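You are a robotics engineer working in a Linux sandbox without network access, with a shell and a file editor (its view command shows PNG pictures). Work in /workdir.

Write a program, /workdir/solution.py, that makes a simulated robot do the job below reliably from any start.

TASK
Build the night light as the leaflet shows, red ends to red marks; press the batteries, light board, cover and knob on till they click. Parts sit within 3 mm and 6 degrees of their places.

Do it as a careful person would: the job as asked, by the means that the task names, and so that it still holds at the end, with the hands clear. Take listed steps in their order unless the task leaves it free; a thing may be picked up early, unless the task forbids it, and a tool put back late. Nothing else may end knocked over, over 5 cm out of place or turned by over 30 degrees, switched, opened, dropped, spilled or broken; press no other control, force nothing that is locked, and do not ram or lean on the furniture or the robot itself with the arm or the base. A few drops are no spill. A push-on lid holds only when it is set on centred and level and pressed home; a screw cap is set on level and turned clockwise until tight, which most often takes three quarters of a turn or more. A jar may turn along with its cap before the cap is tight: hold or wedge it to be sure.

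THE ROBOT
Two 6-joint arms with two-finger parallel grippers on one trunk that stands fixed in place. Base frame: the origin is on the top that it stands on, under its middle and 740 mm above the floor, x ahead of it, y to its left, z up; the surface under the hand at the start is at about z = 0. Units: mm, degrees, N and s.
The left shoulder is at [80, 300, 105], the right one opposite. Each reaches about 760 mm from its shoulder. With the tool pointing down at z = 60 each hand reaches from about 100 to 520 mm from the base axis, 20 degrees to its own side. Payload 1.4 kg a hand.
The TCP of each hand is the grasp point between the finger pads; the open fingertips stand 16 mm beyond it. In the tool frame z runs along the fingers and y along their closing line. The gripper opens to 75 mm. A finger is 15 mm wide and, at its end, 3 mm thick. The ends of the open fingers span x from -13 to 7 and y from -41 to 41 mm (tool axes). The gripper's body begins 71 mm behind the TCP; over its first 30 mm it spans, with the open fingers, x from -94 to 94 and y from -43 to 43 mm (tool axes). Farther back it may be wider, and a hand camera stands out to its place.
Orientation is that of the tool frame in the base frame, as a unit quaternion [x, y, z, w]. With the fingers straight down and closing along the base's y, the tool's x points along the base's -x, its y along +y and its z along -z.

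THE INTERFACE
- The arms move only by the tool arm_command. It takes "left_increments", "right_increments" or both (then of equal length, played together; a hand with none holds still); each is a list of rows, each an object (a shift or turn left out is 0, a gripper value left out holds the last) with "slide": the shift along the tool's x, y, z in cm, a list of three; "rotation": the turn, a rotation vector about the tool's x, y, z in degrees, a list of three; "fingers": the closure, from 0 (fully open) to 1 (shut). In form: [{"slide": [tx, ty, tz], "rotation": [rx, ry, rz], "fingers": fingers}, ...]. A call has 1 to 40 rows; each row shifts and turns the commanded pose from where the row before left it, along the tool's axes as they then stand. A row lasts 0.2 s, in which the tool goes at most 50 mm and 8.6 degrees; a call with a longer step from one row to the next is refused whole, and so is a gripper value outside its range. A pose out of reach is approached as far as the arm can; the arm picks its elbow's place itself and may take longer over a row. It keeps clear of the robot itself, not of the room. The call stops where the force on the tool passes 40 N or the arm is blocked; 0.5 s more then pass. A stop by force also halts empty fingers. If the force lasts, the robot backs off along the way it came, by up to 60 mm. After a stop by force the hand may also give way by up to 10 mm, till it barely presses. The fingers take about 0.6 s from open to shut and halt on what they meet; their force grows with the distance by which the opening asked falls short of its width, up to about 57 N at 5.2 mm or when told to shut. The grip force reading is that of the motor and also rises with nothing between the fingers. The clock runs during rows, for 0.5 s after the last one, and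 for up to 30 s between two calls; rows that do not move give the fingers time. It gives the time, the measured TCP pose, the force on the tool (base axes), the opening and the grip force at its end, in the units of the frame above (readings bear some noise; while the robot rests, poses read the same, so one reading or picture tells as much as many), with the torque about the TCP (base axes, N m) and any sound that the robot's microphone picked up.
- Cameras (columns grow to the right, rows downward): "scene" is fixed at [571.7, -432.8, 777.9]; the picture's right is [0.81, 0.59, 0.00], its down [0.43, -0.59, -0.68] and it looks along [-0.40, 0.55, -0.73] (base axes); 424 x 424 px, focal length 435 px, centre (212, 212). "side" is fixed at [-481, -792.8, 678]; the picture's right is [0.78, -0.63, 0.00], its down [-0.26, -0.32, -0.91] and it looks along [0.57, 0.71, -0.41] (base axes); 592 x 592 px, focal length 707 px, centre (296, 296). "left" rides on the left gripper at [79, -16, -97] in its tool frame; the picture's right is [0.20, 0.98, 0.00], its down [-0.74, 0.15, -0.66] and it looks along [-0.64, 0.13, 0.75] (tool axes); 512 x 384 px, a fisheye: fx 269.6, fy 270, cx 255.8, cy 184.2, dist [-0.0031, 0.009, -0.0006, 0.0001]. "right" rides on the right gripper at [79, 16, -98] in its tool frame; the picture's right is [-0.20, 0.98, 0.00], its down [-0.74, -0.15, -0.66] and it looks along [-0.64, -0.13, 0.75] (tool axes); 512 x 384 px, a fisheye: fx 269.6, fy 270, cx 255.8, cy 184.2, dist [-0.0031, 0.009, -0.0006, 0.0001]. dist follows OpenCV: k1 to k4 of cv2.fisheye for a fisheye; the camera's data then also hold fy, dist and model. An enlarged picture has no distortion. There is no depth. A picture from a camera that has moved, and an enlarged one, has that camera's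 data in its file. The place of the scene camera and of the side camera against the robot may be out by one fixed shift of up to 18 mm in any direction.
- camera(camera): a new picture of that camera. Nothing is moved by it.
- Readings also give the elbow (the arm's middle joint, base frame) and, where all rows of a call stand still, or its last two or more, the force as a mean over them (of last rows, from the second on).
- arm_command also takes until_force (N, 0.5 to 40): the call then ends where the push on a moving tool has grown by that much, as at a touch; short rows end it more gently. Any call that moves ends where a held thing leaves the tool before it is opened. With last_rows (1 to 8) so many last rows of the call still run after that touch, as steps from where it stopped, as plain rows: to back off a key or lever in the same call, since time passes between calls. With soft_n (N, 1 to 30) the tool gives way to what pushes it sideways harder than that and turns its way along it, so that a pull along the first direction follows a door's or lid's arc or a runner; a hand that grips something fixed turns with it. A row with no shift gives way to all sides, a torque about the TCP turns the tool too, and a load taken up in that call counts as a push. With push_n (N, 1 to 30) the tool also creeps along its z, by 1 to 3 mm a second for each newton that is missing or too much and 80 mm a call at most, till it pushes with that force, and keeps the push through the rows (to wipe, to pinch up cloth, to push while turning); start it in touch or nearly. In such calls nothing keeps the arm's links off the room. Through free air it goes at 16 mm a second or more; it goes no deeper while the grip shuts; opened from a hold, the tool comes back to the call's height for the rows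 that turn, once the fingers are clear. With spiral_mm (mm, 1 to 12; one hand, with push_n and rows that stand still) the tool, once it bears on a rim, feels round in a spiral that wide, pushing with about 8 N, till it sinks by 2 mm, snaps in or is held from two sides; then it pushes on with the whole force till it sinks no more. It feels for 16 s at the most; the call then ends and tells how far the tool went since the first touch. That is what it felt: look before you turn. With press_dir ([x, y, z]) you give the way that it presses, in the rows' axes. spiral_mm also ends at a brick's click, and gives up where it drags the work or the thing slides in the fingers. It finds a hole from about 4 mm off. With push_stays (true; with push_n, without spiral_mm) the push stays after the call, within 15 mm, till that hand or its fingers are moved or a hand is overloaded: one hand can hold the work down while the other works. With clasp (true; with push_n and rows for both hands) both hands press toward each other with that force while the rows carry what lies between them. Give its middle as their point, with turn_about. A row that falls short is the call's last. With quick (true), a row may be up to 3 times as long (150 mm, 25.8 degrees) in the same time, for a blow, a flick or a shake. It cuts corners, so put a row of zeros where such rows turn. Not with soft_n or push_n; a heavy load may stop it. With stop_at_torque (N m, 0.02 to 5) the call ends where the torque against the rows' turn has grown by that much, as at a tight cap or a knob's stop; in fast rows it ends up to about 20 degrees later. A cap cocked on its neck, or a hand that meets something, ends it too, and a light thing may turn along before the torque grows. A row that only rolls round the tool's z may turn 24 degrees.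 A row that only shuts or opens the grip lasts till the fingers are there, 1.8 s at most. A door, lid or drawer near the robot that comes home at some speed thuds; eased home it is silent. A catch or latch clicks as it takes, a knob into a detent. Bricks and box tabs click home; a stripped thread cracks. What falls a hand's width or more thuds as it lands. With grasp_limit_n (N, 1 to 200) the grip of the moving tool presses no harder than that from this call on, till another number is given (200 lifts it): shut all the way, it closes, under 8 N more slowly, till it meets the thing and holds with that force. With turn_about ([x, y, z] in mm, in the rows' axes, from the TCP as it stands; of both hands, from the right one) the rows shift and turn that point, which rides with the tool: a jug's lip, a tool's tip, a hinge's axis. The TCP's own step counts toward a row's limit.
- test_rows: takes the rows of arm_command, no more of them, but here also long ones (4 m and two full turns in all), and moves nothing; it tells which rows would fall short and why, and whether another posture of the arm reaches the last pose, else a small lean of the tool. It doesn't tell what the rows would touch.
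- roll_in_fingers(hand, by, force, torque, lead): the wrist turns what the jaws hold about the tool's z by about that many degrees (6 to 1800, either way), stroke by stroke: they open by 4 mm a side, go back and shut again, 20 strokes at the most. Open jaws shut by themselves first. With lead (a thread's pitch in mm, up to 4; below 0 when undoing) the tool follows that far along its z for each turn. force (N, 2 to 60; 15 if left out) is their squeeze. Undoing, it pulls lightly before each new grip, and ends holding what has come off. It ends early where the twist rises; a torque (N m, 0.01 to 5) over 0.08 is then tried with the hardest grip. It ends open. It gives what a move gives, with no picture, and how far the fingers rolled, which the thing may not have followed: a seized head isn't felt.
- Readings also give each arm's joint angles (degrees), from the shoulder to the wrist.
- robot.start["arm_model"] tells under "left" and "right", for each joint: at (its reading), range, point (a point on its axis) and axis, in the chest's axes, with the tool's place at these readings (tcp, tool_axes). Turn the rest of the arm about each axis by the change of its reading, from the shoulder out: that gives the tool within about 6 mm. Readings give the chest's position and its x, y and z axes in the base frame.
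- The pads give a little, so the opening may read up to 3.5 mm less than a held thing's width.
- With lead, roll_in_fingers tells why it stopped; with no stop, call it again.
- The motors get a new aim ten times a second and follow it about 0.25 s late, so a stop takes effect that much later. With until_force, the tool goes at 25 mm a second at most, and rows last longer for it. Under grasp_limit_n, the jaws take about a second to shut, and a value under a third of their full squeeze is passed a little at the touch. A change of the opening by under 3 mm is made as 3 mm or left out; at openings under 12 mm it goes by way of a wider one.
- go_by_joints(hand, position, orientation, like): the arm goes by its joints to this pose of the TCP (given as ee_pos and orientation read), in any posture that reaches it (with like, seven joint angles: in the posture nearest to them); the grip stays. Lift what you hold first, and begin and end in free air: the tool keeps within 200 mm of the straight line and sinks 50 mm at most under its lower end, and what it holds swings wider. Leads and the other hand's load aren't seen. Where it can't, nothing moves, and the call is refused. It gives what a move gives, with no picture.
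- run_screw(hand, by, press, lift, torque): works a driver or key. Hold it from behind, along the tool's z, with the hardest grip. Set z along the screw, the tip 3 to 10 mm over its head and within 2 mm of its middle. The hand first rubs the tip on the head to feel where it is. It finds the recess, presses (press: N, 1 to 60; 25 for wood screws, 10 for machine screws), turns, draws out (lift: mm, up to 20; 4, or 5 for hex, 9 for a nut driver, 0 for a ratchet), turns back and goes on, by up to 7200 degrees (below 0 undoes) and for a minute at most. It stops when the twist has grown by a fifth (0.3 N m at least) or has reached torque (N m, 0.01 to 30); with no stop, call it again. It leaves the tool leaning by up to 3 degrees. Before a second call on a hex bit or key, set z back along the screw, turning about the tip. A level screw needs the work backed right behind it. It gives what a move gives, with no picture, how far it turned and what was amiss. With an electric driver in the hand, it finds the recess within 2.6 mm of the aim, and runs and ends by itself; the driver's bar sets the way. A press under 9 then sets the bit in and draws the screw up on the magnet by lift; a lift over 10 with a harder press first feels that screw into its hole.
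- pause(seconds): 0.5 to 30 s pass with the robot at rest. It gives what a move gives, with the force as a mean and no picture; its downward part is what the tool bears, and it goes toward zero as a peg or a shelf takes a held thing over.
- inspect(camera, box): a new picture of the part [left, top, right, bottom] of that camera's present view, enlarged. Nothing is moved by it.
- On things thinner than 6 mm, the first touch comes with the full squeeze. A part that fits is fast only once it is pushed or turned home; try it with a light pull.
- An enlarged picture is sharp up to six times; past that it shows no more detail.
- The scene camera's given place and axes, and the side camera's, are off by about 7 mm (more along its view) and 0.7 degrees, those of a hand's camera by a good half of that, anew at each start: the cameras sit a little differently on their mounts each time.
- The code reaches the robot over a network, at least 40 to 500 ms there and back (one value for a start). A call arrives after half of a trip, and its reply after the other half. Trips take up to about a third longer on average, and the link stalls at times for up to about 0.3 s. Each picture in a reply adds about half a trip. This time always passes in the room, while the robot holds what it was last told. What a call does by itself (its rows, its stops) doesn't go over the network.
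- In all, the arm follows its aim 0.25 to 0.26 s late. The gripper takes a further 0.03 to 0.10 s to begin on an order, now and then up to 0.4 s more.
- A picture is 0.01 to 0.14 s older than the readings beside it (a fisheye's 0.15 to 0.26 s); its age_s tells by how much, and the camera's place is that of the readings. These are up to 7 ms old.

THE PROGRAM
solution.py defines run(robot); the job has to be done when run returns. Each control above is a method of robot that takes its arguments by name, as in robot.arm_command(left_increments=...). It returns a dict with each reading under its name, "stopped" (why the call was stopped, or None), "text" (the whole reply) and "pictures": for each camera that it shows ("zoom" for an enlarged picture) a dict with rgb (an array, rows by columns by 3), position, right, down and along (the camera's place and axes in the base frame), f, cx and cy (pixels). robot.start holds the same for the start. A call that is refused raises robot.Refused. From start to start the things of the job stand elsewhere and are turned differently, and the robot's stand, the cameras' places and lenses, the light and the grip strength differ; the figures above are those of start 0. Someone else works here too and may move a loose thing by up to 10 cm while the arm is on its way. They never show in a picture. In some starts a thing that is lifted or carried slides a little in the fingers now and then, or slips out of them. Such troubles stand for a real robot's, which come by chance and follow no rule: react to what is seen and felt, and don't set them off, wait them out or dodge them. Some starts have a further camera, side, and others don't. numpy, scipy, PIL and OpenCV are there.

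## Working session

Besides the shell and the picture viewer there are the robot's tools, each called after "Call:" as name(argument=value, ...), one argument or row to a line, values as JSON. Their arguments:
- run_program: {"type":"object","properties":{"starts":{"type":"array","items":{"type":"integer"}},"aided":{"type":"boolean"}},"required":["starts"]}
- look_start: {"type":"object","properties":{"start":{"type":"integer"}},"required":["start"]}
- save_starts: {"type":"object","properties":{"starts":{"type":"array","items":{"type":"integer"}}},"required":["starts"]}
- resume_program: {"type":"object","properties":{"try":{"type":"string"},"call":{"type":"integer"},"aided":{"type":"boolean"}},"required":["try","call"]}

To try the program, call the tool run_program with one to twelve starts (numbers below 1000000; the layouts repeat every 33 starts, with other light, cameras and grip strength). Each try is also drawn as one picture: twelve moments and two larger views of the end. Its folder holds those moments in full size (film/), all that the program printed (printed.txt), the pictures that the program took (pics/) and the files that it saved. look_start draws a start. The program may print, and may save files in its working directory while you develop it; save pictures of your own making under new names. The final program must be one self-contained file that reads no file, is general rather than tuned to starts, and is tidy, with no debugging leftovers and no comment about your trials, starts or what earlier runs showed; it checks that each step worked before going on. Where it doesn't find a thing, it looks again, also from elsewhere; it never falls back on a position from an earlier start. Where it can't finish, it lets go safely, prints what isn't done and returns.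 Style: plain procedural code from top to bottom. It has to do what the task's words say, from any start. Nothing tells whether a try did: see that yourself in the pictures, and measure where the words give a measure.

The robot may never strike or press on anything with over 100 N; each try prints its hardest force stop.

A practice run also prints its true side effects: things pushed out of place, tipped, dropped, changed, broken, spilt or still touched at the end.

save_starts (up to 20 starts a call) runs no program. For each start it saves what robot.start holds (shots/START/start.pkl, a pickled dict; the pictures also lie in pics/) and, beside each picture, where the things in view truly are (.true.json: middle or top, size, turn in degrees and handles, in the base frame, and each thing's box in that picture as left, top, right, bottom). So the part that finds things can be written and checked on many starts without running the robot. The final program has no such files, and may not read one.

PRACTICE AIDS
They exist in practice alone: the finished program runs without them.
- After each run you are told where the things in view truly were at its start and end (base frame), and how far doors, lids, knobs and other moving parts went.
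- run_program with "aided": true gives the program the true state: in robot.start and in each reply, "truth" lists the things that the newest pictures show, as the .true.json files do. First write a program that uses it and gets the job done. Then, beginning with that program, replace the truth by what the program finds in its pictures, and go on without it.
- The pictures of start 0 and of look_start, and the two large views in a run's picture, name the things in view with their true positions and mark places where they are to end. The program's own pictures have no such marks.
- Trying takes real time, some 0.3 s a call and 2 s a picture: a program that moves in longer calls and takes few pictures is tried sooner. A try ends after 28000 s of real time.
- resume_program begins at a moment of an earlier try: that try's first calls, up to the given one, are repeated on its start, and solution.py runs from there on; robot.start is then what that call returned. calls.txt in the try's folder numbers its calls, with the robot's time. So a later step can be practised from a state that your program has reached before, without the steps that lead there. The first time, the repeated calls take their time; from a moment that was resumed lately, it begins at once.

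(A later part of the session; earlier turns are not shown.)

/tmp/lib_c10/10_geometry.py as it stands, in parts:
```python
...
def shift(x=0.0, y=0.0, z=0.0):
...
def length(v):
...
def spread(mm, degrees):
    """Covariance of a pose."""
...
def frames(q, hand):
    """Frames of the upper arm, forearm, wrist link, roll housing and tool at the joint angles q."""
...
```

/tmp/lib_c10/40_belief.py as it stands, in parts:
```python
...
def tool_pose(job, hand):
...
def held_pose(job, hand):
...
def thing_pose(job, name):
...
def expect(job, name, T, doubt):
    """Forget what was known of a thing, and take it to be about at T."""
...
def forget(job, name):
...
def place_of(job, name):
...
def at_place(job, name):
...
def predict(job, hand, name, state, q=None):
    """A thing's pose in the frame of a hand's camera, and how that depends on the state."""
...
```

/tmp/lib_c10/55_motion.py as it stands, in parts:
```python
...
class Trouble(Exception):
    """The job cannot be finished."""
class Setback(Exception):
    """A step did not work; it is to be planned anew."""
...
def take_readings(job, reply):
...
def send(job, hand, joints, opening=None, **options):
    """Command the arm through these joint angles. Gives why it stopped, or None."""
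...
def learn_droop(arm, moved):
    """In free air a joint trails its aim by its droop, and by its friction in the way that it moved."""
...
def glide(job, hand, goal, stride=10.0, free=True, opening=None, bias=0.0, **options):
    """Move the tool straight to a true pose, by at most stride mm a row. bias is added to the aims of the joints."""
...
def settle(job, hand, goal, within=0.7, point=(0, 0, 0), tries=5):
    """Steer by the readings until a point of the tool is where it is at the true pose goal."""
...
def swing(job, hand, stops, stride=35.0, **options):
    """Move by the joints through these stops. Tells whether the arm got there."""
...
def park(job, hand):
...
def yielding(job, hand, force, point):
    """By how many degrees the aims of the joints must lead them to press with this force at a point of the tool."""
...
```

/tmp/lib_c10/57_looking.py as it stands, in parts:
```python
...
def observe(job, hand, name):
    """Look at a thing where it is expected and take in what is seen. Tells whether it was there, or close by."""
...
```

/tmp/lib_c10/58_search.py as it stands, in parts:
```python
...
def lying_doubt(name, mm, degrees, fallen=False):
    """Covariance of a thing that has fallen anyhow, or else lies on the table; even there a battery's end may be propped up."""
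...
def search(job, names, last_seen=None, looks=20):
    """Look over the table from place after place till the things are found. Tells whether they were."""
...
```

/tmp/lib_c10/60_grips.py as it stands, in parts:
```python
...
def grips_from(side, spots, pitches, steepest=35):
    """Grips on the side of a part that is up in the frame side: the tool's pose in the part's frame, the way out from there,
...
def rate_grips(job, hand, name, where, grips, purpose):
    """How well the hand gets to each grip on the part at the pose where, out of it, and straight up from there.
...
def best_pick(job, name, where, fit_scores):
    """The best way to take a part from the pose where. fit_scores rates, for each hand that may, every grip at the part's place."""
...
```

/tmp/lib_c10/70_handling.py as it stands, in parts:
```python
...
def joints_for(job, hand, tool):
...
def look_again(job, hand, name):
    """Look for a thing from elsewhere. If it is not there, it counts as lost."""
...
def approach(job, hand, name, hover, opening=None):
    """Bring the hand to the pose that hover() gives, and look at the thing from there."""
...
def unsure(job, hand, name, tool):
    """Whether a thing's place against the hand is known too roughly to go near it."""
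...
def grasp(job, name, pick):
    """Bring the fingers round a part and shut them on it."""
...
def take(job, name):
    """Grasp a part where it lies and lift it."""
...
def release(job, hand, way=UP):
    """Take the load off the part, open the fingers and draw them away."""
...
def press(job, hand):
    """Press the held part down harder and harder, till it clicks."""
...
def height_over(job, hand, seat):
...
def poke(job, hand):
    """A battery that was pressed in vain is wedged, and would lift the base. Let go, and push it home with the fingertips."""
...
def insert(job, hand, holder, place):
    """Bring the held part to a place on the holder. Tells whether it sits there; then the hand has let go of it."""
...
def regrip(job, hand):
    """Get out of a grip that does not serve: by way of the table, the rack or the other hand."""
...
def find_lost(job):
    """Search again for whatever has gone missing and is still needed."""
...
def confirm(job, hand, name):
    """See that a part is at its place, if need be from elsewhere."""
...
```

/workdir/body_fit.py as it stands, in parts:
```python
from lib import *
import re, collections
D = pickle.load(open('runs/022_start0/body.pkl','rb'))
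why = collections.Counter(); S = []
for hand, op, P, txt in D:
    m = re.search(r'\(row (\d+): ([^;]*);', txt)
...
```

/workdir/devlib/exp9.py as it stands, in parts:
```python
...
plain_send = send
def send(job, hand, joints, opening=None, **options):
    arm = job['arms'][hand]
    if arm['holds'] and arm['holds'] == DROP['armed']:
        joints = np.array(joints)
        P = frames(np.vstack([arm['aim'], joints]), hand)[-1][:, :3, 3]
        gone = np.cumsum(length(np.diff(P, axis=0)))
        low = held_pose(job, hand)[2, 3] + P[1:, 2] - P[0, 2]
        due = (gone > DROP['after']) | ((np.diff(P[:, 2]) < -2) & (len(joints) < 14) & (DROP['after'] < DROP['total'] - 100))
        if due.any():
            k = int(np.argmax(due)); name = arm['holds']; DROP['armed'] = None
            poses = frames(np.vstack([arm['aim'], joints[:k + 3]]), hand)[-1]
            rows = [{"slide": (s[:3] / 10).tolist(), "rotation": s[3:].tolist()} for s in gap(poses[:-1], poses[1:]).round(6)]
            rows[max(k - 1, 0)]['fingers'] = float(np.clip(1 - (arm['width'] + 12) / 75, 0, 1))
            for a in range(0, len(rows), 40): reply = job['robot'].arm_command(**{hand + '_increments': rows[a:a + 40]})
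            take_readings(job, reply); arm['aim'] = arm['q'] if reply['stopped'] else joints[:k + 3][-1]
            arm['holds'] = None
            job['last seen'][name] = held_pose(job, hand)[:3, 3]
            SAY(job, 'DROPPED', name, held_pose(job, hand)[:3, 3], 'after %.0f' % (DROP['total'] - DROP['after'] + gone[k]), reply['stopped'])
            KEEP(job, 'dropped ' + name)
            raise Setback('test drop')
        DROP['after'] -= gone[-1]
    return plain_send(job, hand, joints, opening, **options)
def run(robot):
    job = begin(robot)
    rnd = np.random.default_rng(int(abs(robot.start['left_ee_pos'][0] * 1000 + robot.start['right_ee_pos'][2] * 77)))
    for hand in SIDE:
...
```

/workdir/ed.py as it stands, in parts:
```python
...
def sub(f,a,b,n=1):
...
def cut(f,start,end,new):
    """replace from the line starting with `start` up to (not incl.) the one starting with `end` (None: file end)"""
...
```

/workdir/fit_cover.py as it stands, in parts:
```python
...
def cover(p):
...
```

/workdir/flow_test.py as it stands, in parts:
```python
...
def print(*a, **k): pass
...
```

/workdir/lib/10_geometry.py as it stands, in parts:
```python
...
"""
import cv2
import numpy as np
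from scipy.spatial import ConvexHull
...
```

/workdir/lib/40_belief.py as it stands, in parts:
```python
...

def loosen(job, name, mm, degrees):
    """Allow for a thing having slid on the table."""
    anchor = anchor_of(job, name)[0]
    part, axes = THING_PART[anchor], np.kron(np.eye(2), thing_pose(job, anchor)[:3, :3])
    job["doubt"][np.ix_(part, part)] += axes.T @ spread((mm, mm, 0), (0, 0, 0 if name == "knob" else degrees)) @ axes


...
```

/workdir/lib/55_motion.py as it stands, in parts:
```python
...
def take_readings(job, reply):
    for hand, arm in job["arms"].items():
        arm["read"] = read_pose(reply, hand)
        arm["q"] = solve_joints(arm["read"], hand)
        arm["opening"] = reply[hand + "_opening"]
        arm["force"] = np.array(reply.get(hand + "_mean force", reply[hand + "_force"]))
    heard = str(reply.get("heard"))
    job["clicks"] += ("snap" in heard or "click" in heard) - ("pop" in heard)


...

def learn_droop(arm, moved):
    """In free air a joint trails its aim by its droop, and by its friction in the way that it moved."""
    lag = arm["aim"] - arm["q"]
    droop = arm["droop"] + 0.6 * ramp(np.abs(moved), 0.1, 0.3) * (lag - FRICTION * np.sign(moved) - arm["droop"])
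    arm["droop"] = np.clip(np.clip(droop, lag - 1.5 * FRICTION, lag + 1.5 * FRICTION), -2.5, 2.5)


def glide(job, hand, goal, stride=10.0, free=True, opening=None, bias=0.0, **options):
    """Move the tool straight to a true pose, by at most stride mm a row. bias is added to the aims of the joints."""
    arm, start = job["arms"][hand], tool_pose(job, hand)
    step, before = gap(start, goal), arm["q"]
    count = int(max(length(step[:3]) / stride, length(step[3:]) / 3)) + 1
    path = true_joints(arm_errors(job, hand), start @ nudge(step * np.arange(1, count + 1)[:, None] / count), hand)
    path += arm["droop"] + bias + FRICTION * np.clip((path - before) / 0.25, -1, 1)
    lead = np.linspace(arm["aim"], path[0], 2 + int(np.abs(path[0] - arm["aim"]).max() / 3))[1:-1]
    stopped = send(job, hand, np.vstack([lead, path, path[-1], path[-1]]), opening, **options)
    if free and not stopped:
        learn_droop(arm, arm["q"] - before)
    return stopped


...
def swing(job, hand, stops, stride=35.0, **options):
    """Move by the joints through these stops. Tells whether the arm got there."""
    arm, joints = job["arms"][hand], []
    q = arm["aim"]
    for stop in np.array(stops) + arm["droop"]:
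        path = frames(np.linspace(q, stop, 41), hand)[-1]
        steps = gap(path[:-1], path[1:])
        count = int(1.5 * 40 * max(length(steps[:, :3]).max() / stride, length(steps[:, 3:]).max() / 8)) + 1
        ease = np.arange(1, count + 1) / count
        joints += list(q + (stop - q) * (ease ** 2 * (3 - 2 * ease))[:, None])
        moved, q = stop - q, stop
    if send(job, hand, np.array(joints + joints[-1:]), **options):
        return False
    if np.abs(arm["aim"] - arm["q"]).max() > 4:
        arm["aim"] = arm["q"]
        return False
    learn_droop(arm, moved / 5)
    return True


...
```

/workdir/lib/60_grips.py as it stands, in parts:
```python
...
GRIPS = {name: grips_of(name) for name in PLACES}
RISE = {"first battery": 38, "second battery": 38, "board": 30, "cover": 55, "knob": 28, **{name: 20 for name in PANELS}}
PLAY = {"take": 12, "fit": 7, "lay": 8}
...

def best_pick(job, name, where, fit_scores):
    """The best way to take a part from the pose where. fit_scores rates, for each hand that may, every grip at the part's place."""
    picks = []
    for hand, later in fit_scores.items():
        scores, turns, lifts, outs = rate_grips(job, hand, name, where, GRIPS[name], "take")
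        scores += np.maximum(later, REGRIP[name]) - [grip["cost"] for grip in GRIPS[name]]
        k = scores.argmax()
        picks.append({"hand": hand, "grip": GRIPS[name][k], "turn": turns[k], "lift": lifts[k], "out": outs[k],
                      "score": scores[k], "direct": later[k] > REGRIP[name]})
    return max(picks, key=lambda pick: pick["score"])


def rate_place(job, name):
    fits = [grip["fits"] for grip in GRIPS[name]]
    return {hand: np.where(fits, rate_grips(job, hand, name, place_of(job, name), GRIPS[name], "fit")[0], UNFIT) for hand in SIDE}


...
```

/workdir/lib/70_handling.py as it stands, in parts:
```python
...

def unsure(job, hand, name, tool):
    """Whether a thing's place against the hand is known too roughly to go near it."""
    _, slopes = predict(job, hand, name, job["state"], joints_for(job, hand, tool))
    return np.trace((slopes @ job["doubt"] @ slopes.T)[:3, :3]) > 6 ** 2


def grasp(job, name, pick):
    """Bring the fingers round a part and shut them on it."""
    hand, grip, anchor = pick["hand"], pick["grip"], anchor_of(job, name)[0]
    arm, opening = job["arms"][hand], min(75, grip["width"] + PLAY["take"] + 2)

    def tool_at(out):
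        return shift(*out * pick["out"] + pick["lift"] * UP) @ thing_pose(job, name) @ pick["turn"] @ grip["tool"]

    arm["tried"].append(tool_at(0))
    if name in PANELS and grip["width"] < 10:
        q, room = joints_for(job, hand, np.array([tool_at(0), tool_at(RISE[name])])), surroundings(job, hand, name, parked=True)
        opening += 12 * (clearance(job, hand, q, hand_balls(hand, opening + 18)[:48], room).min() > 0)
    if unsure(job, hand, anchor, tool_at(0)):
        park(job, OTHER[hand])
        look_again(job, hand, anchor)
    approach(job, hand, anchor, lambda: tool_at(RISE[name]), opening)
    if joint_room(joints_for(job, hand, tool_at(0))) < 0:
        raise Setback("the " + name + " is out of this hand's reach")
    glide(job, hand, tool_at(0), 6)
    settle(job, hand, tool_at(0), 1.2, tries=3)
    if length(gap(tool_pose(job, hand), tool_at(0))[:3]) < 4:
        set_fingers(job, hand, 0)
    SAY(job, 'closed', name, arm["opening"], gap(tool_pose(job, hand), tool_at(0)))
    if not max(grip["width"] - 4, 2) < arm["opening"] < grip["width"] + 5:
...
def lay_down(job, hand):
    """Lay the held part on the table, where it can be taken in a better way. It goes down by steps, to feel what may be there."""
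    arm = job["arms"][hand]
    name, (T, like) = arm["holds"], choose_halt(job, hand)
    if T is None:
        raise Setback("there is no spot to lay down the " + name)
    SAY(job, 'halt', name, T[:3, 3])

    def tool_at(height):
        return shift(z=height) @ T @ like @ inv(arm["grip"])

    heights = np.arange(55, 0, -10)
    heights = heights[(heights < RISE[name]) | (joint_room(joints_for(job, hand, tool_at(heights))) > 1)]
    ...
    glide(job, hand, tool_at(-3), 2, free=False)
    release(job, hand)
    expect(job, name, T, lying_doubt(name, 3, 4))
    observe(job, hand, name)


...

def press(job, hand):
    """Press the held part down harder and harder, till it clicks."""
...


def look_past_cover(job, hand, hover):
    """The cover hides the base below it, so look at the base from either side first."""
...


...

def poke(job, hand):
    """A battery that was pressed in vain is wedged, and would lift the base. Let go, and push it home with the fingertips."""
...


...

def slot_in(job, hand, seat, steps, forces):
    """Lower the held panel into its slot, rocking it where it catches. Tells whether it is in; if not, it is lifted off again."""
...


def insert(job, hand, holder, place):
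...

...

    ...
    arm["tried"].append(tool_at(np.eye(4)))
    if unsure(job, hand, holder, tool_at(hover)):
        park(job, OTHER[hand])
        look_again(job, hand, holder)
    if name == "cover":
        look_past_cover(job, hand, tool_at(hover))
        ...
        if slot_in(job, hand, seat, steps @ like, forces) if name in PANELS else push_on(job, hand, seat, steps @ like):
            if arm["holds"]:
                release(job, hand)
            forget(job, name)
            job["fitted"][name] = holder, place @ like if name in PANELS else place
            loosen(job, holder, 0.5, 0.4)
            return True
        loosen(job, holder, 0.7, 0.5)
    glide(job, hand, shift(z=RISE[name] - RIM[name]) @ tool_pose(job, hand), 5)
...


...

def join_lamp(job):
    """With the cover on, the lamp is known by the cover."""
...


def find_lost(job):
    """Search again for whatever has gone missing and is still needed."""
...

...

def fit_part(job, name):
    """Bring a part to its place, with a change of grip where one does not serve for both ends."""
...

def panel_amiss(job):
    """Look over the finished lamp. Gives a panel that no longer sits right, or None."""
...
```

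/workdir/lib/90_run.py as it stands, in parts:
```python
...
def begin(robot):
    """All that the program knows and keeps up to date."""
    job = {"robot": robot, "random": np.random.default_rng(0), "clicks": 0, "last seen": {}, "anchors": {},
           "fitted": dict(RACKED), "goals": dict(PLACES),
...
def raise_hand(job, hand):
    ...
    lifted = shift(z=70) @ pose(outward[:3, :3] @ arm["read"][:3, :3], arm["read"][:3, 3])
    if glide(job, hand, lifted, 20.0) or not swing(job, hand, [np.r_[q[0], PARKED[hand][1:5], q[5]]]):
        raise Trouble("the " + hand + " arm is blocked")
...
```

```bash
cd /workdir && cat ed.py
cat > t.py <<'E'
from ed import *
sub('10','import cv2\n','import re\n\nimport cv2\n')
sub('55','''    job["clicks"] += ("snap" in heard or "click" in heard) - ("pop" in heard)
''','''    job["clicked"] = (job["clicked"] or "snap" in heard or "click" in heard) and "pop" not in heard
''')
cut('55','def send(job','def learn_droop','''def send(job, hand, joints, opening=None, **options):
    """Command the arm through these joint angles. Tells whether it went through all of them."""
    arm = job["arms"][hand]
    aims = np.vstack([arm["aim"], joints])
    poses = frames(aims, hand)[-1]
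    rows = [{"slide": (step[:3] / 10).tolist(), "rotation": step[3:].tolist()} for step in gap(poses[:-1], poses[1:]).round(6)]
    if opening is not None:
        rows[0]["fingers"] = float(np.clip(1 - opening / 75, 0, 1))
    for k in range(0, len(rows), 40):
        reply = job["robot"].arm_command(**{hand + "_increments": rows[k:k + 40]}, **options)
        take_readings(job, reply)
        short = re.search(r"as far as the arm can: row (\\d+)", reply["text"])
        arm["aim"] = arm["q"] if reply["stopped"] else aims[k + int(short[1]) - 1 if short else min(k + 40, len(rows))]
        SAY(job, '  STOPPED', reply["stopped"] or short, arm["opening"], only=reply["stopped"] or short)
        if arm["holds"] and arm["opening"] < 0.4 * arm["width"] and not job["clicked"]:
            name, arm["holds"] = arm["holds"], None
            job["last seen"][name] = held_pose(job, hand)[:3, 3]
            forget(job, name)
            raise Setback("the " + name + " slipped out of the fingers")
        if reply["stopped"] or short:
            return False
    return True


''')
sub('55','''    stopped = send(job, hand, np.vstack([lead, path, path[-1], path[-1]]), opening, **options)
    if free and not stopped:
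        learn_droop(arm, arm["q"] - before)
    return stopped
''','''    through = send(job, hand, np.vstack([lead, path, path[-1], path[-1]]), opening, **options)
    if free and through:
        learn_droop(arm, arm["q"] - before)
    return through
''')
sub('55','''    if send(job, hand, np.array(joints + joints[-1:]), **options):
        return False
    if np.abs(arm["aim"] - arm["q"]).max() > 4:
        arm["aim"] = arm["q"]
        return False
    learn_droop(arm, moved / 5)
    return True
''','''    if send(job, hand, np.array(joints + joints[-1:]), **options):
        learn_droop(arm, moved / 5)
    return np.abs(q - arm["q"]).max() < 4
''')
sub('90','if glide(job, hand, lifted, 20.0) or not swing(job, hand, [np.r_[q[0], PARKED[hand][1:5], q[5]]]):','if not (glide(job, hand, lifted, 20.0) and swing(job, hand, [np.r_[q[0], PARKED[hand][1:5], q[5]]])):')
sub('90','"clicks": 0, ','"pressed": False, "clicked": False, ')
E
python t.py; grep -n "glide(\|send(\|clicks" lib/*.py | grep -v "^\S*\s*glide(\|^\S*\s*send(" | cut -c1-190; cat lib/20_models.py | sed -n 60,175p
```

```text
import os
os.chdir('/workdir')
def sub(f,a,b,n=1):
    f = f if '/' in f else [os.path.join('lib',x) for x in sorted(os.listdir('lib')) if x.startswith(f)][0]
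    s=open(f).read(); assert s.count(a)>=1,(f,a); open(f,'w').write(s.replace(a,b) if n==0 else s.replace(a,b,n))
def cut(f,start,end,new):
    """replace from the line starting with `start` up to (not incl.) the one starting with `end` (None: file end)"""
    f = f if '/' in f else [os.path.join('lib',x) for x in sorted(os.listdir('lib')) if x.startswith(f)][0]
    s=open(f).read(); i=s.index(start); j=len(s) if end is None else s.index(end,i+1)
    open(f,'w').write(s[:i]+new+s[j:])
lib/55_motion.py:68:    through = send(job, hand, np.vstack([lead, path, path[-1], path[-1]]), opening, **options)
lib/55_motion.py:96:    if send(job, hand, np.array(joints + joints[-1:]), **options):
lib/70_handling.py:165:    """Press the held part down harder and harder, till it clicks."""
lib/70_handling.py:167:    start, clicks = arm["aim"], job["clicks"]
lib/70_handling.py:170:        if send(job, hand, np.vstack([np.linspace(arm["aim"], aim, 5)[1:]] + [aim] * 3)) or job["clicks"] > clicks:
lib/70_handling.py:172:    SAY(job, '  pressed', force, job["clicks"] > clicks)
lib/70_handling.py:192:    arm, clicks = job["arms"][hand], job["clicks"]
lib/70_handling.py:207:        if job["clicks"] > clicks:
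lib/70_handling.py:214:    arm, clicks = job["arms"][hand], job["clicks"]
lib/70_handling.py:218:    if height_over(job, hand, seat) < REST[name] + 3 and job["clicks"] <= clicks:
lib/70_handling.py:220:        if job["clicks"] <= clicks and name in BATTERIES:
lib/70_handling.py:222:    if job["clicks"] <= clicks:
lib/70_handling.py:225:        if job["clicks"] > clicks:
lib/70_handling.py:227:    return job["clicks"] > clicks
lib/90_run.py:24:    if not (glide(job, hand, lifted, 20.0) and swing(job, hand, [np.r_[q[0], PARKED[hand][1:5], q[5]]])):
    solids = [(box((-75, 75), (-50, 50), (0, 10)), "wood"),
              (np.vstack([box((-71.6, 71.6), (-46.6, 46.6), (10, 13)), box((-68.6, 68.6), (-43.6, 43.6), (16,))]), "dark"),
              (patch((-56.2, -48), (2.9, 35.1), 16), "red"), (drum(0, -28, (16, 30), 7.4, 12), "dark"),
              (drum(0, -28, (30, 30.5), 7.4, 12), "metal"), (drum(0, -28, (30.5, 53), 3, 12), "metal")]
    for side in (-1, 1):
        x = 40.1 * side
        solids += [(patch((-37.2, -26.9), (19 + 2.9 * side, 19 + 9.1 * side), 16), "yellow"),
                   (patch((x - 25.2, x - 16), (-11.7, -9.5), 16), "white"),
                   (patch((x + 16.1, x + 23.5), (-10, -7.3), 16), "red"), (patch((x + 18.5, x + 21.1), (-12.3, -4.9), 16), "red"),
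                   (box((x + 25.8, x + 28.5), (-33.9, -22.1), (16, 30.7)), "red"),
                   (box((x - 25.8, x - 28.5), (-33.9, -22.1), (16, 30.7)), "metal"),
                   (box((-44.5, 44.5), (19 + 19 * side, 19 + 22.3 * side), (16, 19)), "dark"),
                   (box((41 * side, 44.5 * side), (0, 38), (16, 19)), "dark")]
        solids += [(box((x + 18 * a, x + 24 * a), (-28 + 7.6 * b, -28 + 10 * b), (16, 26)), "dark")
                   for a in (-1, 1) for b in (-1, 1)]
    return solids


def cover_solids():
    slots = [(patch((-30.5, 30.5), (y - 2.45, y + 2.45), 43.2), "shade") for y in SLOT_Y]
    return [(box((-75, 75), (-50, 50), (0, 31.8)), "wood"), (box((-42, 42), (-5.7, 43.7), (31.8, 43.2)), "wood"),
            (drum(0, -28, (31.8, 31.85), 4.55, 12), "shade")] + slots


def board_solids():
    diodes = [(patch((x - 1.8, x + 1.8), (y - 1.85, y + 1.85), 14.3), "yellow")
              for x in -21 + 10.41 * np.arange(6) for y in (-7.77, 7.77)]
    return [(box((-40, 40), (-18, 18), (0, 14.25)), "white"), (patch((-37.8, -28.6), (-16.2, 16.2), 14.3), "red")] + diodes


def battery_solids():
    return [(drum(0, 0, ends, 7.1)[:, [2, 0, 1]], colour) for ends, colour in (((-25, 10.35), "cell"), ((10.35, 24.25), "red"))]


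def knob_solids():
    return [(np.vstack([drum(0, 0, (0, 15), 10.9), drum(0, 0, (17,), 9.4)]), "dark")]


def panel_top(name, x):
    """Height of a panel's upper edge over the foot of its tab."""
    x = np.abs(x)
    if name == "wave":
        return 45 + 4 * np.cos(2 * np.pi * x / 30)
    if name == "hill":
        return 64 - 9 * np.cos(2 * np.pi * x / 70)
    if name == "mountain":
        return np.interp(x, (0, 22, 38, 60), (100, 78, 90, 70))
    return np.where(x <= 42, 86 + np.sqrt(np.maximum(42 ** 2 - x ** 2, 0)), 80)


def slab(outline):
    return np.array([(x, y, z) for x, z in outline for y in (-2, 2)], float)


def panel_solids(name):
    if name == "sun":
        arc = np.linspace(0, np.pi, 19)
        pieces = [box((-60, 60), (-2, 2), (TAB, 80)), slab([(42, 70), *zip(42 * np.cos(arc), 86 + 42 * np.sin(arc)), (-42, 70)])]
    else:
        x = {"wave": np.linspace(-60, 60, 25), "hill": np.linspace(-60, 60, 19), "mountain": (-60, -38, -22, 0, 22, 38, 60)}[name]
        pieces = [slab([(a, TAB), (b, TAB), (a, panel_top(name, a)), (b, panel_top(name, b))]) for a, b in zip(x, x[1:])]
    return [(piece, PANELS[name]) for piece in [box((-30, 30), (-2, 2), (0, TAB))] + pieces]


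def rack_solids():
    walls = [(box((-35, 35), (y + 2.5 * side, y + 8.5 * side), (6, 19)), "brown") for y in RACK_Y for side in (-1, 1)]
    return [(box((-35, 35), (-87, 87), (0, 6)), "brown")] + walls


def rest_solids():
    return [(box((-32, 32), (-40, 40), (0, 3)), "brown")]


def leaflet_solids():
    return [(apply(SHEET, box((-210, 210), (0, 297), (-3, 0))), "paper")]


def hand_solids(opening):
    """The fingers and the gripper's body in the tool's frame."""
    sections = ((15.5, -4.7, 6.1, 0.1, 2.95), (2, -16.6, 6.15, 0, 5.25), (-13, -30.35, 6.55, 0.9, 7.9),
                (-46, -60.3, 6.2, 2.9, 22.05), (-58, -76.3, 6.2, 3.9, 26.5))
    solids = [(box((-94, 8), (-70, 70), (-92, -58)), "dark")]
    for side in (-1, 1):
        rings = [box((x0, x1), (side * (opening / 2 + y0), side * (opening / 2 + y1)), (z,)) for z, x0, x1, y0, y1 in sections]
        solids += [(np.vstack(pair), "dark") for pair in zip(rings, rings[1:])]
    return solids


SOLIDS = {"leaflet": leaflet_solids(), "base": base_solids(), "cover": cover_solids(), "rack": rack_solids(), "rest": rest_solids(),
          "board": board_solids(), **{name: battery_solids() for name in BATTERIES}, "knob": knob_solids(),
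          **{name: panel_solids(name) for name in PANELS}}
MODELS = {name: model_of(solids) for name, solids in SOLIDS.items()}
PLAIN_COVER = model_of(SOLIDS["cover"][:-len(SLOT_Y)])

# Plainer shapes, to keep clear of.
BULK = {name: model_of([(points, "dark") for points in solids]) for name, solids in {
    "base": [box((-75, 75), (-50, 50), (0, 16)), box((-45, 45), (-3, 41), (0, 19)), box((-7, 7), (-35, -21), (0, 31)),
             box((-3, 3), (-31, -25), (0, 53))]
            + [box((x + 18 * a, x + 29 * a), (-38, -18), (0, 31)) for x in (-40, 40) for a in (-1, 1)],
    "cover": [box((-75, 75), (-50, 50), (0, 32)), box((-42, 42), (-5.7, 43.7), (0, 44))],
    "rack": [box((-35, 35), (-87, 87), (0, 6))] + [box((-35, 35), (y - 8.5, y + 8.5), (0, 19)) for y in RACK_Y],
    "board": [box((-40, 40), (-18, 18), (0, 14.3))],
    **{name: [drum(0, 0, (-25, 25), 7.3, 12)[:, [2, 0, 1]]] for name in BATTERIES}, "knob": [drum(0, 0, (0, 17), 11.2, 12)],
    "rest": [box((-32, 32), (-40, 40), (0, 3))] + [box((8 * a, 24 * a), (-32, 32), (0, 13)) for a in (-1, 1)],
    "leaflet": [np.vstack([box((-218, 218), (-105, 105), (0,)), box((-218, 218), (32, 55), (272,))])],
    "wave": [box((-60, 60), (-2, 2), (0, 49))], "hill": [box((-60, 60), (-2, 2), (0, 73))],
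    "mountain": [slab([(-60, 0), (60, 0), (60, 70), (38, 90), (0, 100), (-38, 90), (-60, 70)])],
    "sun": [box((-60, 60), (-2, 2), (0, 80)), drum(0, 86, (-2, 2), 43, 12)[:, [0, 2, 1]]]}.items()}

# In the order of the leaflet: what each part goes onto, and its place there.
PLACES = {"first battery": ("base", shift(-40.1, -28, 27.5)), "second battery": ("base", shift(40.1, -28, 27.5)),
          "board": ("base", shift(0, 19, 16)), "cover": ("base", shift(0, 0, 10)), "knob": ("cover", shift(0, -28, 33)),
          **{name: ("cover", shift(0, y, 30)) for name, y in zip(PANELS, SLOT_Y)}}
RACKED = {name: ("rack", shift(0, y, 6)) for name, y in zip(PANELS, RACK_Y)}
```

```bash
cd /workdir && cat > t.py <<'E'
from ed import *
sub('60','''RISE = {"first battery"''','''POKES = grips_from(np.eye(4), [(0, 0, 6.4, heading, 0.0, 10 * (heading % 180 > 0), True) for heading in range(0, 360, 30)],
                   np.arange(-30, 31, 10.0))
RISE = {"first battery"''')
cut('60','def best_pick','def rate_place','''def best_pick(job, name, where, fit_scores, grips=None):
    """The best way to take a part from the pose where. fit_scores rates, for each hand that may, every grip at the part's place."""
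    grips, picks = grips or GRIPS[name], []
    for hand, later in fit_scores.items():
        scores, turns, lifts, outs = rate_grips(job, hand, name, where, grips, "take")
        scores += np.maximum(later, REGRIP[name]) - [grip["cost"] for grip in grips]
        k = scores.argmax()
        picks.append({"hand": hand, "grip": grips[k], "turn": turns[k], "lift": lifts[k], "out": outs[k],
                      "score": scores[k], "direct": later[k] > REGRIP[name]})
    return max(picks, key=lambda pick: pick["score"])


''')
cut('70','def unsure','def grasp','''def make_sure(job, hand, name, tool):
    """Look at a thing from afar first, if its place against the hand is known too roughly to go near it."""
    _, slopes = predict(job, hand, name, job["state"], joints_for(job, hand, tool))
    if np.trace((slopes @ job["doubt"] @ slopes.T)[:3, :3]) > 6 ** 2:
        park(job, OTHER[hand])
        look_again(job, hand, name)


''')
sub('70','''    if unsure(job, hand, anchor, tool_at(0)):
        park(job, OTHER[hand])
        look_again(job, hand, anchor)
''','''    make_sure(job, hand, anchor, tool_at(0))
''')
sub('70','''    if unsure(job, hand, holder, tool_at(hover)):
        park(job, OTHER[hand])
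        look_again(job, hand, holder)
''','''    make_sure(job, hand, holder, tool_at(hover))
''')
sub('70','''    grasp(job, name, pick)
    forget(job, name)
    glide''','''    job.update(pressed=False, clicked=False)
    grasp(job, name, pick)
    forget(job, name)
    glide''')
cut('70','def press','def look_past_cover','''def press(job, hand, point):
    """Press down with a point of the tool, harder and harder, till there is a click."""
    arm, job["pressed"] = job["arms"][hand], True
    start = arm["aim"]
    for force in range(6, 42, 5):
        aim = start + yielding(job, hand, -force * UP, point)
        if not send(job, hand, np.vstack([np.linspace(arm["aim"], aim, 5)[1:]] + [aim] * 3)) or job["clicked"] or arm["force"][Z] > 30:
            break
    SAY(job, '  pressed', force, job["clicked"], arm["force"])
    send(job, hand, np.linspace(arm["aim"], start, 9)[1:])


''')
cut('70','def poke','def slot_in','''def poke(job, name):
    """Push a battery that is wedged in its clips home with the fingertips; a grip on it might lift the base."""
    pick = best_pick(job, name, place_of(job, name), dict.fromkeys(SIDE, np.zeros(len(POKES))), POKES)
    hand, tips = pick["hand"], (0, 0, 16)
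    SAY(job, '===== poke', name, hand, 'score %.0f' % pick["score"], gap(DOWN, pick["turn"] @ pick["grip"]["tool"])[3:])

    def tool_at(height):
        return shift(z=height) @ place_of(job, name) @ pick["turn"] @ pick["grip"]["tool"]

    job["arms"][hand]["tried"].append(tool_at(0))
    make_sure(job, hand, "base", tool_at(0))
    approach(job, hand, "base", lambda: tool_at(RISE[name]), 6)
    glide(job, hand, tool_at(REST[name] + 5), 5)
    observe(job, hand, "base")
    settle(job, hand, tool_at(REST[name] + 5), 0.7, tips)
    glide(job, hand, tool_at(-1), 2, free=False)
    press(job, hand, tips)
    glide(job, hand, tool_at(RISE[name]), 5, free=False)
    confirm(job, hand, name)


def push_on(job, hand, seat, steps):
    """Lower the held part to its seat and press it home. Tells whether it clicked; if not, it is lifted off again."""
    arm = job["arms"][hand]
    name = arm["holds"]
    glide(job, hand, seat @ steps[-1] @ inv(arm["grip"]), 2, free=False)
    SAY(job, 'down', name, gap(seat, held_pose(job, hand)), arm["force"])
    if height_over(job, hand, seat) < REST[name] + 3 and not job["clicked"]:
        press(job, hand, arm["grip"][:3, 3])
        if name in BATTERIES and not job["clicked"]:
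            release(job, hand)
            expect(job, name, shift(z=2) @ seat, lying_doubt(name, 2, 3, True))
            confirm(job, hand, name)
            raise Setback("the " + name + " has not clicked")
    if not job["clicked"]:
        low = tool_pose(job, hand)
        glide(job, hand, shift(z=max(RIM[name] + 4 - height_over(job, hand, seat), 4)) @ low, 3, free=False)
        if job["clicked"]:
            glide(job, hand, low, 2, free=False)
    return job["clicked"]


''')
sub('70','''            if arm["holds"]:
                release(job, hand)
            forget(job, name)
            job["fitted"][name] = holder, place @ like if name in PANELS else place
            loosen(job, holder, 0.5, 0.4)
            return True
''','''            release(job, hand)
            mark_fitted(job, name, holder, place @ like if name in PANELS else place)
            return True
''')
cut('70','def join_lamp','def find_lost','')
sub('40','''def loosen(job''','''def lies_at_place(job, name):
    """Whether a loose part is seen about where it belongs."""
    miss = gap(place_of(job, name), thing_pose(job, name))
    return length(miss[:3]) < 9 and (name == "knob" or length(miss[4:]) < 15)


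def mark_fitted(job, name, holder, place):
    """A part sits on its holder. With the cover on, the lamp is known by the cover."""
    forget(job, name)
    job["fitted"][name] = holder, place
    loosen(job, holder, 0.5, 0.4)
    if name == "cover":
        T, down = thing_pose(job, "cover"), inv(place)
        inner = {part: ("cover", down @ spot) for part, (under, spot) in job["fitted"].items() if under == "base"}
        del job["anchors"]["base"]
        job["fitted"].update(inner, base=("cover", down))
        expect(job, "cover", T, spread((4, 4, 0.5), (0.3, 0.3, 2)))


def loosen(job''')
cut('70','def fit_part','def panel_amiss','''def carry_on(job, hand):
    """Fit the part that the hand holds, or, where this grip does not serve for that, change it."""
    arm = job["arms"][hand]
    name, arm["attempts"] = arm["holds"], arm["attempts"] - 1
    if arm["attempts"] >= 0 and insert(job, hand, *job["goals"][name]):
        confirm(job, hand, name)
    else:
        regrip(job, hand)


def fit_part(job, name):
    """Bring a part to its place. After a setback the next step follows from how things then stand."""
    for arm in job["arms"].values():
        arm["tried"] = []
    for _ in range(24):
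        try:
            find_lost(job)
            hand = next((hand for hand, arm in job["arms"].items() if arm["holds"]), None)
            if at_place(job, name):
                return
            if hand:
                carry_on(job, hand)
            elif job["clicked"] and lies_at_place(job, name):
                mark_fitted(job, name, *job["goals"][name])
            elif job["pressed"] and name in BATTERIES and lies_at_place(job, name):
                poke(job, name)
            else:
                take(job, name)
        except (Setback, job["robot"].Refused) as setback:
            print("Trying again:", setback)
            SAY(job, 'SETBACK', setback)
    raise Trouble("the " + name + " could not be fitted")


''')
E
python t.py; grep -n "unsure\|join_lamp\|clicks" lib/*.py devlib/*.py *.py | cut -c1-160; cat lib/58_search.py
```

```text
devlib/exp3.py:55:    start, clicks = arm['aim'], job['clicks']
devlib/exp3.py:60:        if stop or job['clicks'] > clicks: break
flow_test.py:20:def press(job, hand): job['clicks'] += 1
flow_test.py:24:    job = {'robot': Fake, 'clicks': 0, 'last seen': {}, 'random': rng, 'anchors': {}, 'fitted': dict(RACKED), 'goals': dict(PLACES), 'state': np
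flow_test.py:44:            if n == 'cover': join_lamp(job)
t.py:18:cut('70','def unsure','def grasp','''def make_sure(job, hand, name, tool):
t.py:27:sub('70','''    if unsure(job, hand, anchor, tool_at(0)):
t.py:32:sub('70','''    if unsure(job, hand, holder, tool_at(hover)):
t.py:109:cut('70','def join_lamp','def find_lost','')
# ---------------------------------------------------------------- finding things

# What gives a thing away from afar: the colours of a patch, its middle in the thing's frame, and its size.
MARKS = {"base": (("dark",), (0, 0, 16), 32), "cover": (("wood",), (0, 0, 32), 32), "rack": (tuple(PANELS.values()), (0, 0, 45), 32),
         "rest": (("brown",), (0, 0, 3), 20), **{name: (("cell",), (-7, 0, 0), 6) for name in BATTERIES},
         "board": (("red",), (-33, 0, 14), 6), "knob": (("dark",), (0, 0, 10), 7)}
GROUND = box(np.arange(-160, 801, 40), np.arange(-840, 841, 40), (0,))
FROM_FOOT = {hand: length(GROUND[:, :2] - FOOT[hand][:2, 3]) for hand in SIDE}


def mask_known(job, hand, pic, without=()):
    """Mark the pixels that show the robot or a known thing, so that nothing is sought there."""
    camera, arm = camera_pose(job, hand), job["arms"][hand]
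    uv = np.stack(np.meshgrid(*(np.arange(0, n, 4) + 1.5 for n in pic["size"])), -1)
    directions = rays(pic, uv).reshape(-1, 3)
    scene = [pic["hand"]] + [(BULK[name], inv(camera) @ T) for name, T in thing_poses(job).items() if name not in without]
    scene += [(PLATE, inv(camera) @ FOOT[h] @ shift(z=-105)) for h in SIDE]
    scene += [(BULK[arm["holds"]], inv(arm["mount"]) @ arm["grip"])] if arm["holds"] else []
    hidden = colours_along(scene, directions)[1] >= 0
    upper, outer = body_balls(job, hand, arm["q"], np.zeros((0, 4)))
    balls = np.vstack([robot_balls(job, hand), upper, outer[2:]])
    centres = apply(inv(camera), balls[:, :3])
    hidden |= (directions @ centres.T > np.sqrt(np.maximum(np.sum(centres ** 2, 1) - (0.85 * balls[:, 3]) ** 2, 0))).any(1)
    hidden |= directions[:, 2] < 0.55
    hidden = cv2.dilate(hidden.reshape(uv.shape[:2]).astype(np.float32), np.ones((3, 3)))
    pic["open"] = 1 - cv2.resize(hidden, pic["rgb"].shape[1::-1], interpolation=cv2.INTER_NEAREST)


def overview(job, hand):
    pic = prepare(job["robot"].camera(camera=hand)["pictures"][hand], job["arms"][hand]["tone"])
    pic["hand"] = model_of(hand_solids(job["arms"][hand]["opening"])), inv(job["arms"][hand]["mount"])
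    return pic


def marks_in(job, hand, pic, name):
    """Where the picture shows something like a thing's mark, were the thing standing on the table; clearest first."""
    (colours, middle, size), camera = MARKS[name], camera_pose(job, hand)
    cell = max(2.5, size / 4)
    x, y = np.meshgrid(np.arange(-180, 820, cell), np.arange(-860, 860, cell))
    points = np.stack([x, y, 0 * x + height_of(job, name) + middle[2]], -1)
    uv = project(pic, apply(inv(camera), points))
    seen = inside(pic, uv) * sample(pic["open"], uv)
    like = seen * sample(sum(colour_map(pic, NAMES.index(colour), 1) for colour in colours), uv)
    near, far = (cv2.GaussianBlur(like, (0, 0), k * size / cell) / (cv2.GaussianBlur(seen, (0, 0), k * size / cell) + 0.1) for k in (1, 2.5))
    clear = (near - far) * (length(points - camera[:3, 3]) < 800)
    peaks = (clear == cv2.dilate(clear, np.ones((7, 7)))) & (clear > 0.06)
    return points[peaks][np.argsort(-clear[peaks])]


def match_marks(job, hand, pic, name, points, turns):
    """Try a thing, turned in these ways, with its mark at each point: the best score and the poses in order, best point first."""
    (_, middle, size), camera = MARKS[name], camera_pose(job, hand)
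    model, others, matched = whole(job, name), in_sight(job, hand, pic, [name]), []
    turns = turns @ shift(*-np.array(middle))
    for point in points:
        reach = (4 + 0.6 * size) * pic["f"] / length(point - camera[:3, 3])
        scores, poses = zip(*(match_colours(pic, model, T, others, reach) for T in inv(camera) @ shift(*point) @ turns))
        lines = apply(np.array(poses), [middle])[:, 0] @ camera[:3, :3].T
        places = camera[:3, 3] + lines * (point[2] - camera[2, 3]) / lines[:, 2:]
        matched.append((max(scores), (shift(*places.T) @ turns)[np.argsort(scores)[::-1]]))
    return sorted(matched, key=lambda match: -match[0])


def height_of(job, name):
    """How high the origin of a loose thing's frame is over the table."""
    return 7.4 if name in BATTERIES else PLACES[name][1][2, 3] if name == "cover" and "base" in job["fitted"] else 0.0


def lying_doubt(name, mm, degrees, fallen=False):
    """Covariance of a thing that has fallen anyhow, or else lies on the table; even there a battery's end may be propped up."""
    if fallen:
        return spread(mm, (0.2 if name in BATTERIES else degrees, degrees, 0.1 if name == "knob" else degrees))
    if name in BATTERIES:
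        return spread((mm, mm, 1.2), (0.2, 3, degrees))
    return spread((mm, mm, 0.3), (0.25, 0.25, 0.1 if name == "knob" else degrees))


def make_out(job, hand, name, guesses, fallen=False):
    """Take a closer look at what may be a thing at one of these poses. Tells whether it is; then it is known from now on."""
    model, back = whole(job, name), inv(camera_pose(job, hand))
    pic = zoom(job, hand, apply(back @ guesses[0], model["points"]), 14)
    others, fits = in_sight(job, hand, pic, [name]), []
    corners = apply(back @ guesses[0], BULK[name]["points"])
    hidden = colours_along(others, corners / length(corners)[:, None])[0] < length(corners) - 30
    if np.mean(inside(pic, project(pic, corners)) & ~hidden) < (0.5 if name in PANELS else 0.8):
        return False
    for guess in guesses:
        expect(job, name, guess, lying_doubt(name, 8, 6, fallen))
        T, slopes = predict(job, hand, name, job["state"])
        fit = fit_near(pic, model, T, slopes @ job["doubt"] @ slopes.T, others)
        fits.append({**fit, "match": match_colours(pic, model, fit["pose"], others, 2)[0], "guess": guess})
    fit = max(fits, key=lambda fit: fit["share"] * fit["match"])
    expect(job, name, fit["guess"], lying_doubt(name, 60, 30, fallen))
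    found = sighted(fit) and fit["share"] > 0.7 and fit["match"] > 0.2 and believe(job, hand, name, fit)
    TRACE(job, "found %.2f %s" % (fit["match"], found), model, pic, back @ fit["guess"], fit, others, name)
    if found:
        job["known ground"] = np.vstack([job["known ground"], thing_pose(job, name)[:2, 3]])
    else:
        forget(job, name)
    return found


def skin_of(name):
    """Points spread evenly over a part's surface, the ways that they face, and their colours."""
    model, found = MODELS[name], []
    low, high = model["points"].min(0), model["points"].max(0)
    counts = np.maximum((high - low) / np.sqrt((high - low) @ np.roll(high - low, 1) / 200), 1).round().astype(int)
    for way in np.vstack([np.eye(3), -np.eye(3)]):
        eye = (low + high) / 2 + 2000 * way
        lines = box(*(np.linspace(a, b, 2 * n + 1)[1::2] for a, b, n in zip(low, high, np.where(way, 1, counts)))) - eye
        lines /= length(lines)[:, None]
        distance, solid = cast_rays(model, shift(*-eye), lines)
        found += [(eye + d * line, way, model["colour"][k]) for d, line, k in zip(distance, lines, solid) if k >= 0]
    return map(np.array, zip(*found))


def spot_fallen(job, hand, pic, name):
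    """Poses, however tilted and on top of whatever, at which a part explains what the known things do not; best first."""
    camera, random, corners = camera_pose(job, hand), job["random"], BULK[name]["points"]
    mask_known(job, hand, pic, [other for other in MODELS if other != "leaflet"])
    grid = np.stack(np.meshgrid(*(np.arange(0, n, 2) for n in pic["size"])), -1)
    depth, _, known = (v.reshape(grid.shape[:2]) for v in colours_along(in_sight(job, hand, pic, [name]), rays(pic, grid).reshape(-1, 3)))
    depth = np.minimum(depth, 2000).astype(np.float32)
    explained = np.max([colour_map(pic, c, 1)[::2, ::2] * cv2.dilate(np.float32(known == c), np.ones((5, 5))) for c in np.unique(known)], 0)
    room, (points, ways, colours) = surroundings(job, hand), skin_of(name)
    room["planes"][room["planes"][:, Z] < -0.9, 3] -= 1000
    kinds, kind = np.unique(np.where(colours == NAMES.index("white"), NAMES.index("metal"), colours), return_inverse=True)
    evidence = np.array([(colour_map(pic, c, 1)[::2, ::2] - explained) * pic["open"][::2, ::2] for c in kinds])

    def scores(poses):
        P = apply(inv(camera) @ poses, points)
        uv, far, ends = project(pic, P), length(P), apply(poses, corners)
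        afloat = np.minimum(ends[..., 2], outside(room, ends)).min(1)
        at_rest = ramp(afloat, -22, -2) * ramp(afloat, 80, 3) * np.abs(poses[:, 2, :3]).max(1)
        facing = np.maximum(-np.sum(P * (ways @ np.swapaxes(poses[:, :3, :3], 1, 2) @ camera[:3, :3]), -1), 0) / far
        shown = inside(pic, uv, 2) & (sample(depth, uv / 2) > far - 6)
        agreement = sample(np.vstack(evidence), uv / 2 + np.outer(kind, (0, len(grid))))
        return np.mean(shown * agreement * facing * (300 / far) ** 2, 1) * at_rest

    weights, count = np.maximum([cv2.blur(layer, (3, 3)) for layer in evidence], 0).astype(float) ** 3, 4000
    if weights.sum() < 4:
        return []
    layers, rows, columns = np.unravel_index(random.choice(weights.size, count, p=weights.ravel() / weights.sum()), weights.shape)
    held = points[np.argmax((kind == layers[:, None]) + random.random((count, len(points))), 1)]
    tilts = random.uniform(0, 1, count) * random.choice((0, 40, 100), count)
    poses = turn(Z, random.uniform(-180, 180, count)) @ turn(X, tilts) @ turn(Z, random.uniform(-180, 180, count))
    poses = poses @ turn(X, 90 * (name in PANELS)) @ shift(*-held.T)
    heights = random.choice((0, 0, 6, 19, 42), count) - apply(poses, corners)[..., 2].min(1)
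    lines = rays(pic, grid[rows, columns]) @ camera[:3, :3].T
    poses = shift(*(camera[:3, 3] + lines * ((heights - camera[2, 3]) / np.minimum(lines[:, 2], -0.05))[:, None]).T) @ poses
    first, middle, found = scores(poses), shift(*points.mean(0)), []
    for _ in range(6):
        best = poses[np.argsort(-first)[:4]]
        first[length(gap(best[0] @ middle, poses @ middle)) < 45] = -1
        for n in range(12):
            steps = nudge(random.normal(0, 1, (150, 6)) * np.repeat((7, 9), 3) * 0.8 ** n)
            best = np.vstack([best[:1], best[random.integers(len(best), size=150)] @ middle @ steps @ inv(middle)])
            best = best[np.argsort(-scores(best))[:8]]
        found.append((scores(best)[0], best[0]))
    SAY(job, '  fallen', name, [(round(float(s), 3), T[:3, 3].round()) for s, T in found])
    return [T for score, T in sorted(found, key=lambda match: -match[0]) if score > 0.01]


def see_fallen(job, hand, pic, name):
    """Find a fallen part in a hand's picture, and make sure of its pose from elsewhere."""
    ends = np.eye(4), shift(z=17) @ turn(X, 180) if name == "knob" else turn(Z, 180)
    guesses = [T @ end for T in spot_fallen(job, hand, pic, name) for end in ends]
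    if guesses and make_out(job, hand, name, guesses, True):
        if not any(look_at(job, hand, name, 230, camera_pose(job, hand)[:3, 3]) for _ in range(2)):
            forget(job, name)


def see_standing(job, hand, pic, name):
    """Find a thing on the table in a hand's picture. Gives by what factor each spot of the ground has become more likely."""
    mask_known(job, hand, pic, ["rest"])
    local, size = apply(inv(camera_pose(job, hand)), GROUND), 10 + MARKS[name][2]
    uv = project(pic, local)
    shown = inside(pic, uv, size) * sample(cv2.erode(pic["open"], np.ones((size, size))), uv[None])[0]
    factors = 1 - 0.8 * shown * ramp(length(local), 800, 500)
    count, yaws, near_by = (12, [0], [0]) if name == "knob" else (4, np.arange(0, 360, 15), (0, -12, 12, 180, 168, 192))
    for score, poses in match_marks(job, hand, pic, name, marks_in(job, hand, pic, name)[:count], turn(Z, yaws))[:2]:
        SAY(job, '  mark', name, poses[0][:2, 3], '%.2f' % score)
        if score > 0.2 and make_out(job, hand, name, poses[0] @ turn(Z, near_by)):
            break
        factors *= 1 + MARKS[name][2] / 7 * ramp(score, 0.1, 0.3) * around(poses[0][:3, 3], 60)
    return factors


def see_leaflet(job, hand, pic):
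    """Find the leaflet in a hand's picture, or make its place more certain."""
    mask_known(job, hand, pic, ["leaflet"])
    camera = camera_pose(job, hand)
    if "leaflet" in job["anchors"]:
        T, score = refine_leaflet(pic, inv(camera) @ thing_pose(job, "leaflet"), 18.0, 5.0, job["random"])
    else:
        T, score = spot_leaflet(pic, camera, job["random"])
    SAY(job, '  leaflet', hand, '%.2f' % score, (camera @ T)[:3, 3])
    if score < 0.65:
        return False
    if "leaflet" not in job["anchors"]:
        place_leaflet(job, camera @ T)
    return believe(job, hand, "leaflet", {"pose": T, "step": np.zeros(6), "noise": spread(6, 1.5)})


def place_leaflet(job, T):
    expect(job, "leaflet", shift(*T[:2, 3]) @ turn(Z, np.degrees(np.arctan2(T[1, 0], T[0, 0]))), lying_doubt("leaflet", 25, 4))
    job["known ground"] = np.vstack([job["known ground"], T[:2, 3]])


def find_leaflet(job):
    """Try the fixed cameras for the leaflet."""
    for camera in ("scene", "side"):
        if camera in job["robot"].start["pictures"] and "leaflet" not in job["anchors"]:
            pic = prepare(job["robot"].camera(camera=camera)["pictures"][camera])
            T, score = spot_leaflet(pic, pic["camera"], job["random"])
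            SAY(job, '  leaflet', camera, '%.2f' % score, (pic["camera"] @ T)[:3, 3])
            if score > 0.65:
                place_leaflet(job, pic["camera"] @ T)


def around(spot, radius):
    return np.exp(-0.5 * (length(GROUND[:, :2] - spot[:2]) / radius) ** 2)


def likely_ground(job):
    """Weights for where things may lie: within reach, and in front of the leaflet."""
    weights = ramp(np.minimum(*FROM_FOOT.values()), 760, 450) * ramp(GROUND[:, 0], -200, 100)
    if "leaflet" in job["anchors"]:
        leaflet = thing_pose(job, "leaflet")
        x, y, _ = apply(inv(leaflet), GROUND).T
        weights *= (0.03 + around(apply(leaflet, (0, -330, 0)), 280)) * ((np.abs(x) > 220) | (y < -110))
    return weights + 1e-6


def search(job, names, last_seen=None, looks=20):
    """Look over the table from place after place till the things are found. Tells whether they were."""
    weights = {name: likely_ground(job) * (1 if last_seen is None else 0.003 + around(last_seen, 80)) for name in names}
    for _ in range(looks):
        missing = [name for name in names if name not in job["anchors"]]
        if not missing:
            break
        wanted = sum(weights[name] / weights[name].sum() for name in missing)
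        hand = max(SIDE, key=lambda h: wanted @ ramp(FROM_FOOT[h], 750, 300) * job["random"].uniform(0.6, 1))
        park(job, OTHER[hand])
        aimed = choose_view(job, hand, GROUND, wanted, 400 if last_seen is None else 300)
        if aimed is None:
            continue
        renew_left_over(job, hand)
        pic = overview(job, hand)
        for name in missing:
            weights[name] *= 1 - 0.4 * aimed
            if name == "leaflet":
                see_leaflet(job, hand, pic)
            elif name in MARKS:
                weights[name] *= see_standing(job, hand, pic, name)
            if name in PLACES and name in job["last seen"] and name not in job["anchors"]:
                see_fallen(job, hand, pic, name)
    return all(name in job["anchors"] for name in names)


def look_at(job, hand, name, distance=230, unlike=None):
    """Go where the hand's camera shows a known thing, and observe it."""
    points = MODELS[name]["points"]
    corners = apply(thing_pose(job, name), box(*zip(points.min(0), points.max(0))))
    if choose_view(job, hand, corners, np.ones(8), distance, unlike) is None:
        return False
    if name == "leaflet":
        renew_left_over(job, hand)
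        return see_leaflet(job, hand, overview(job, hand))
    return observe(job, hand, name)


def nearer_hand(T):
    return "left" if T[1, 3] > 0 else "right"


def survey(job):
    """Find all the things on the table."""
    find_leaflet(job)
    if not search(job, ["leaflet"]):
        raise Trouble("the leaflet was not found")
    search(job, [name for name in MARKS if name != "rest"])
    search(job, ["rest"], looks=4)
    any(look_at(job, nearer_hand(thing_pose(job, "leaflet")), "leaflet", 450) for _ in range(3))
```

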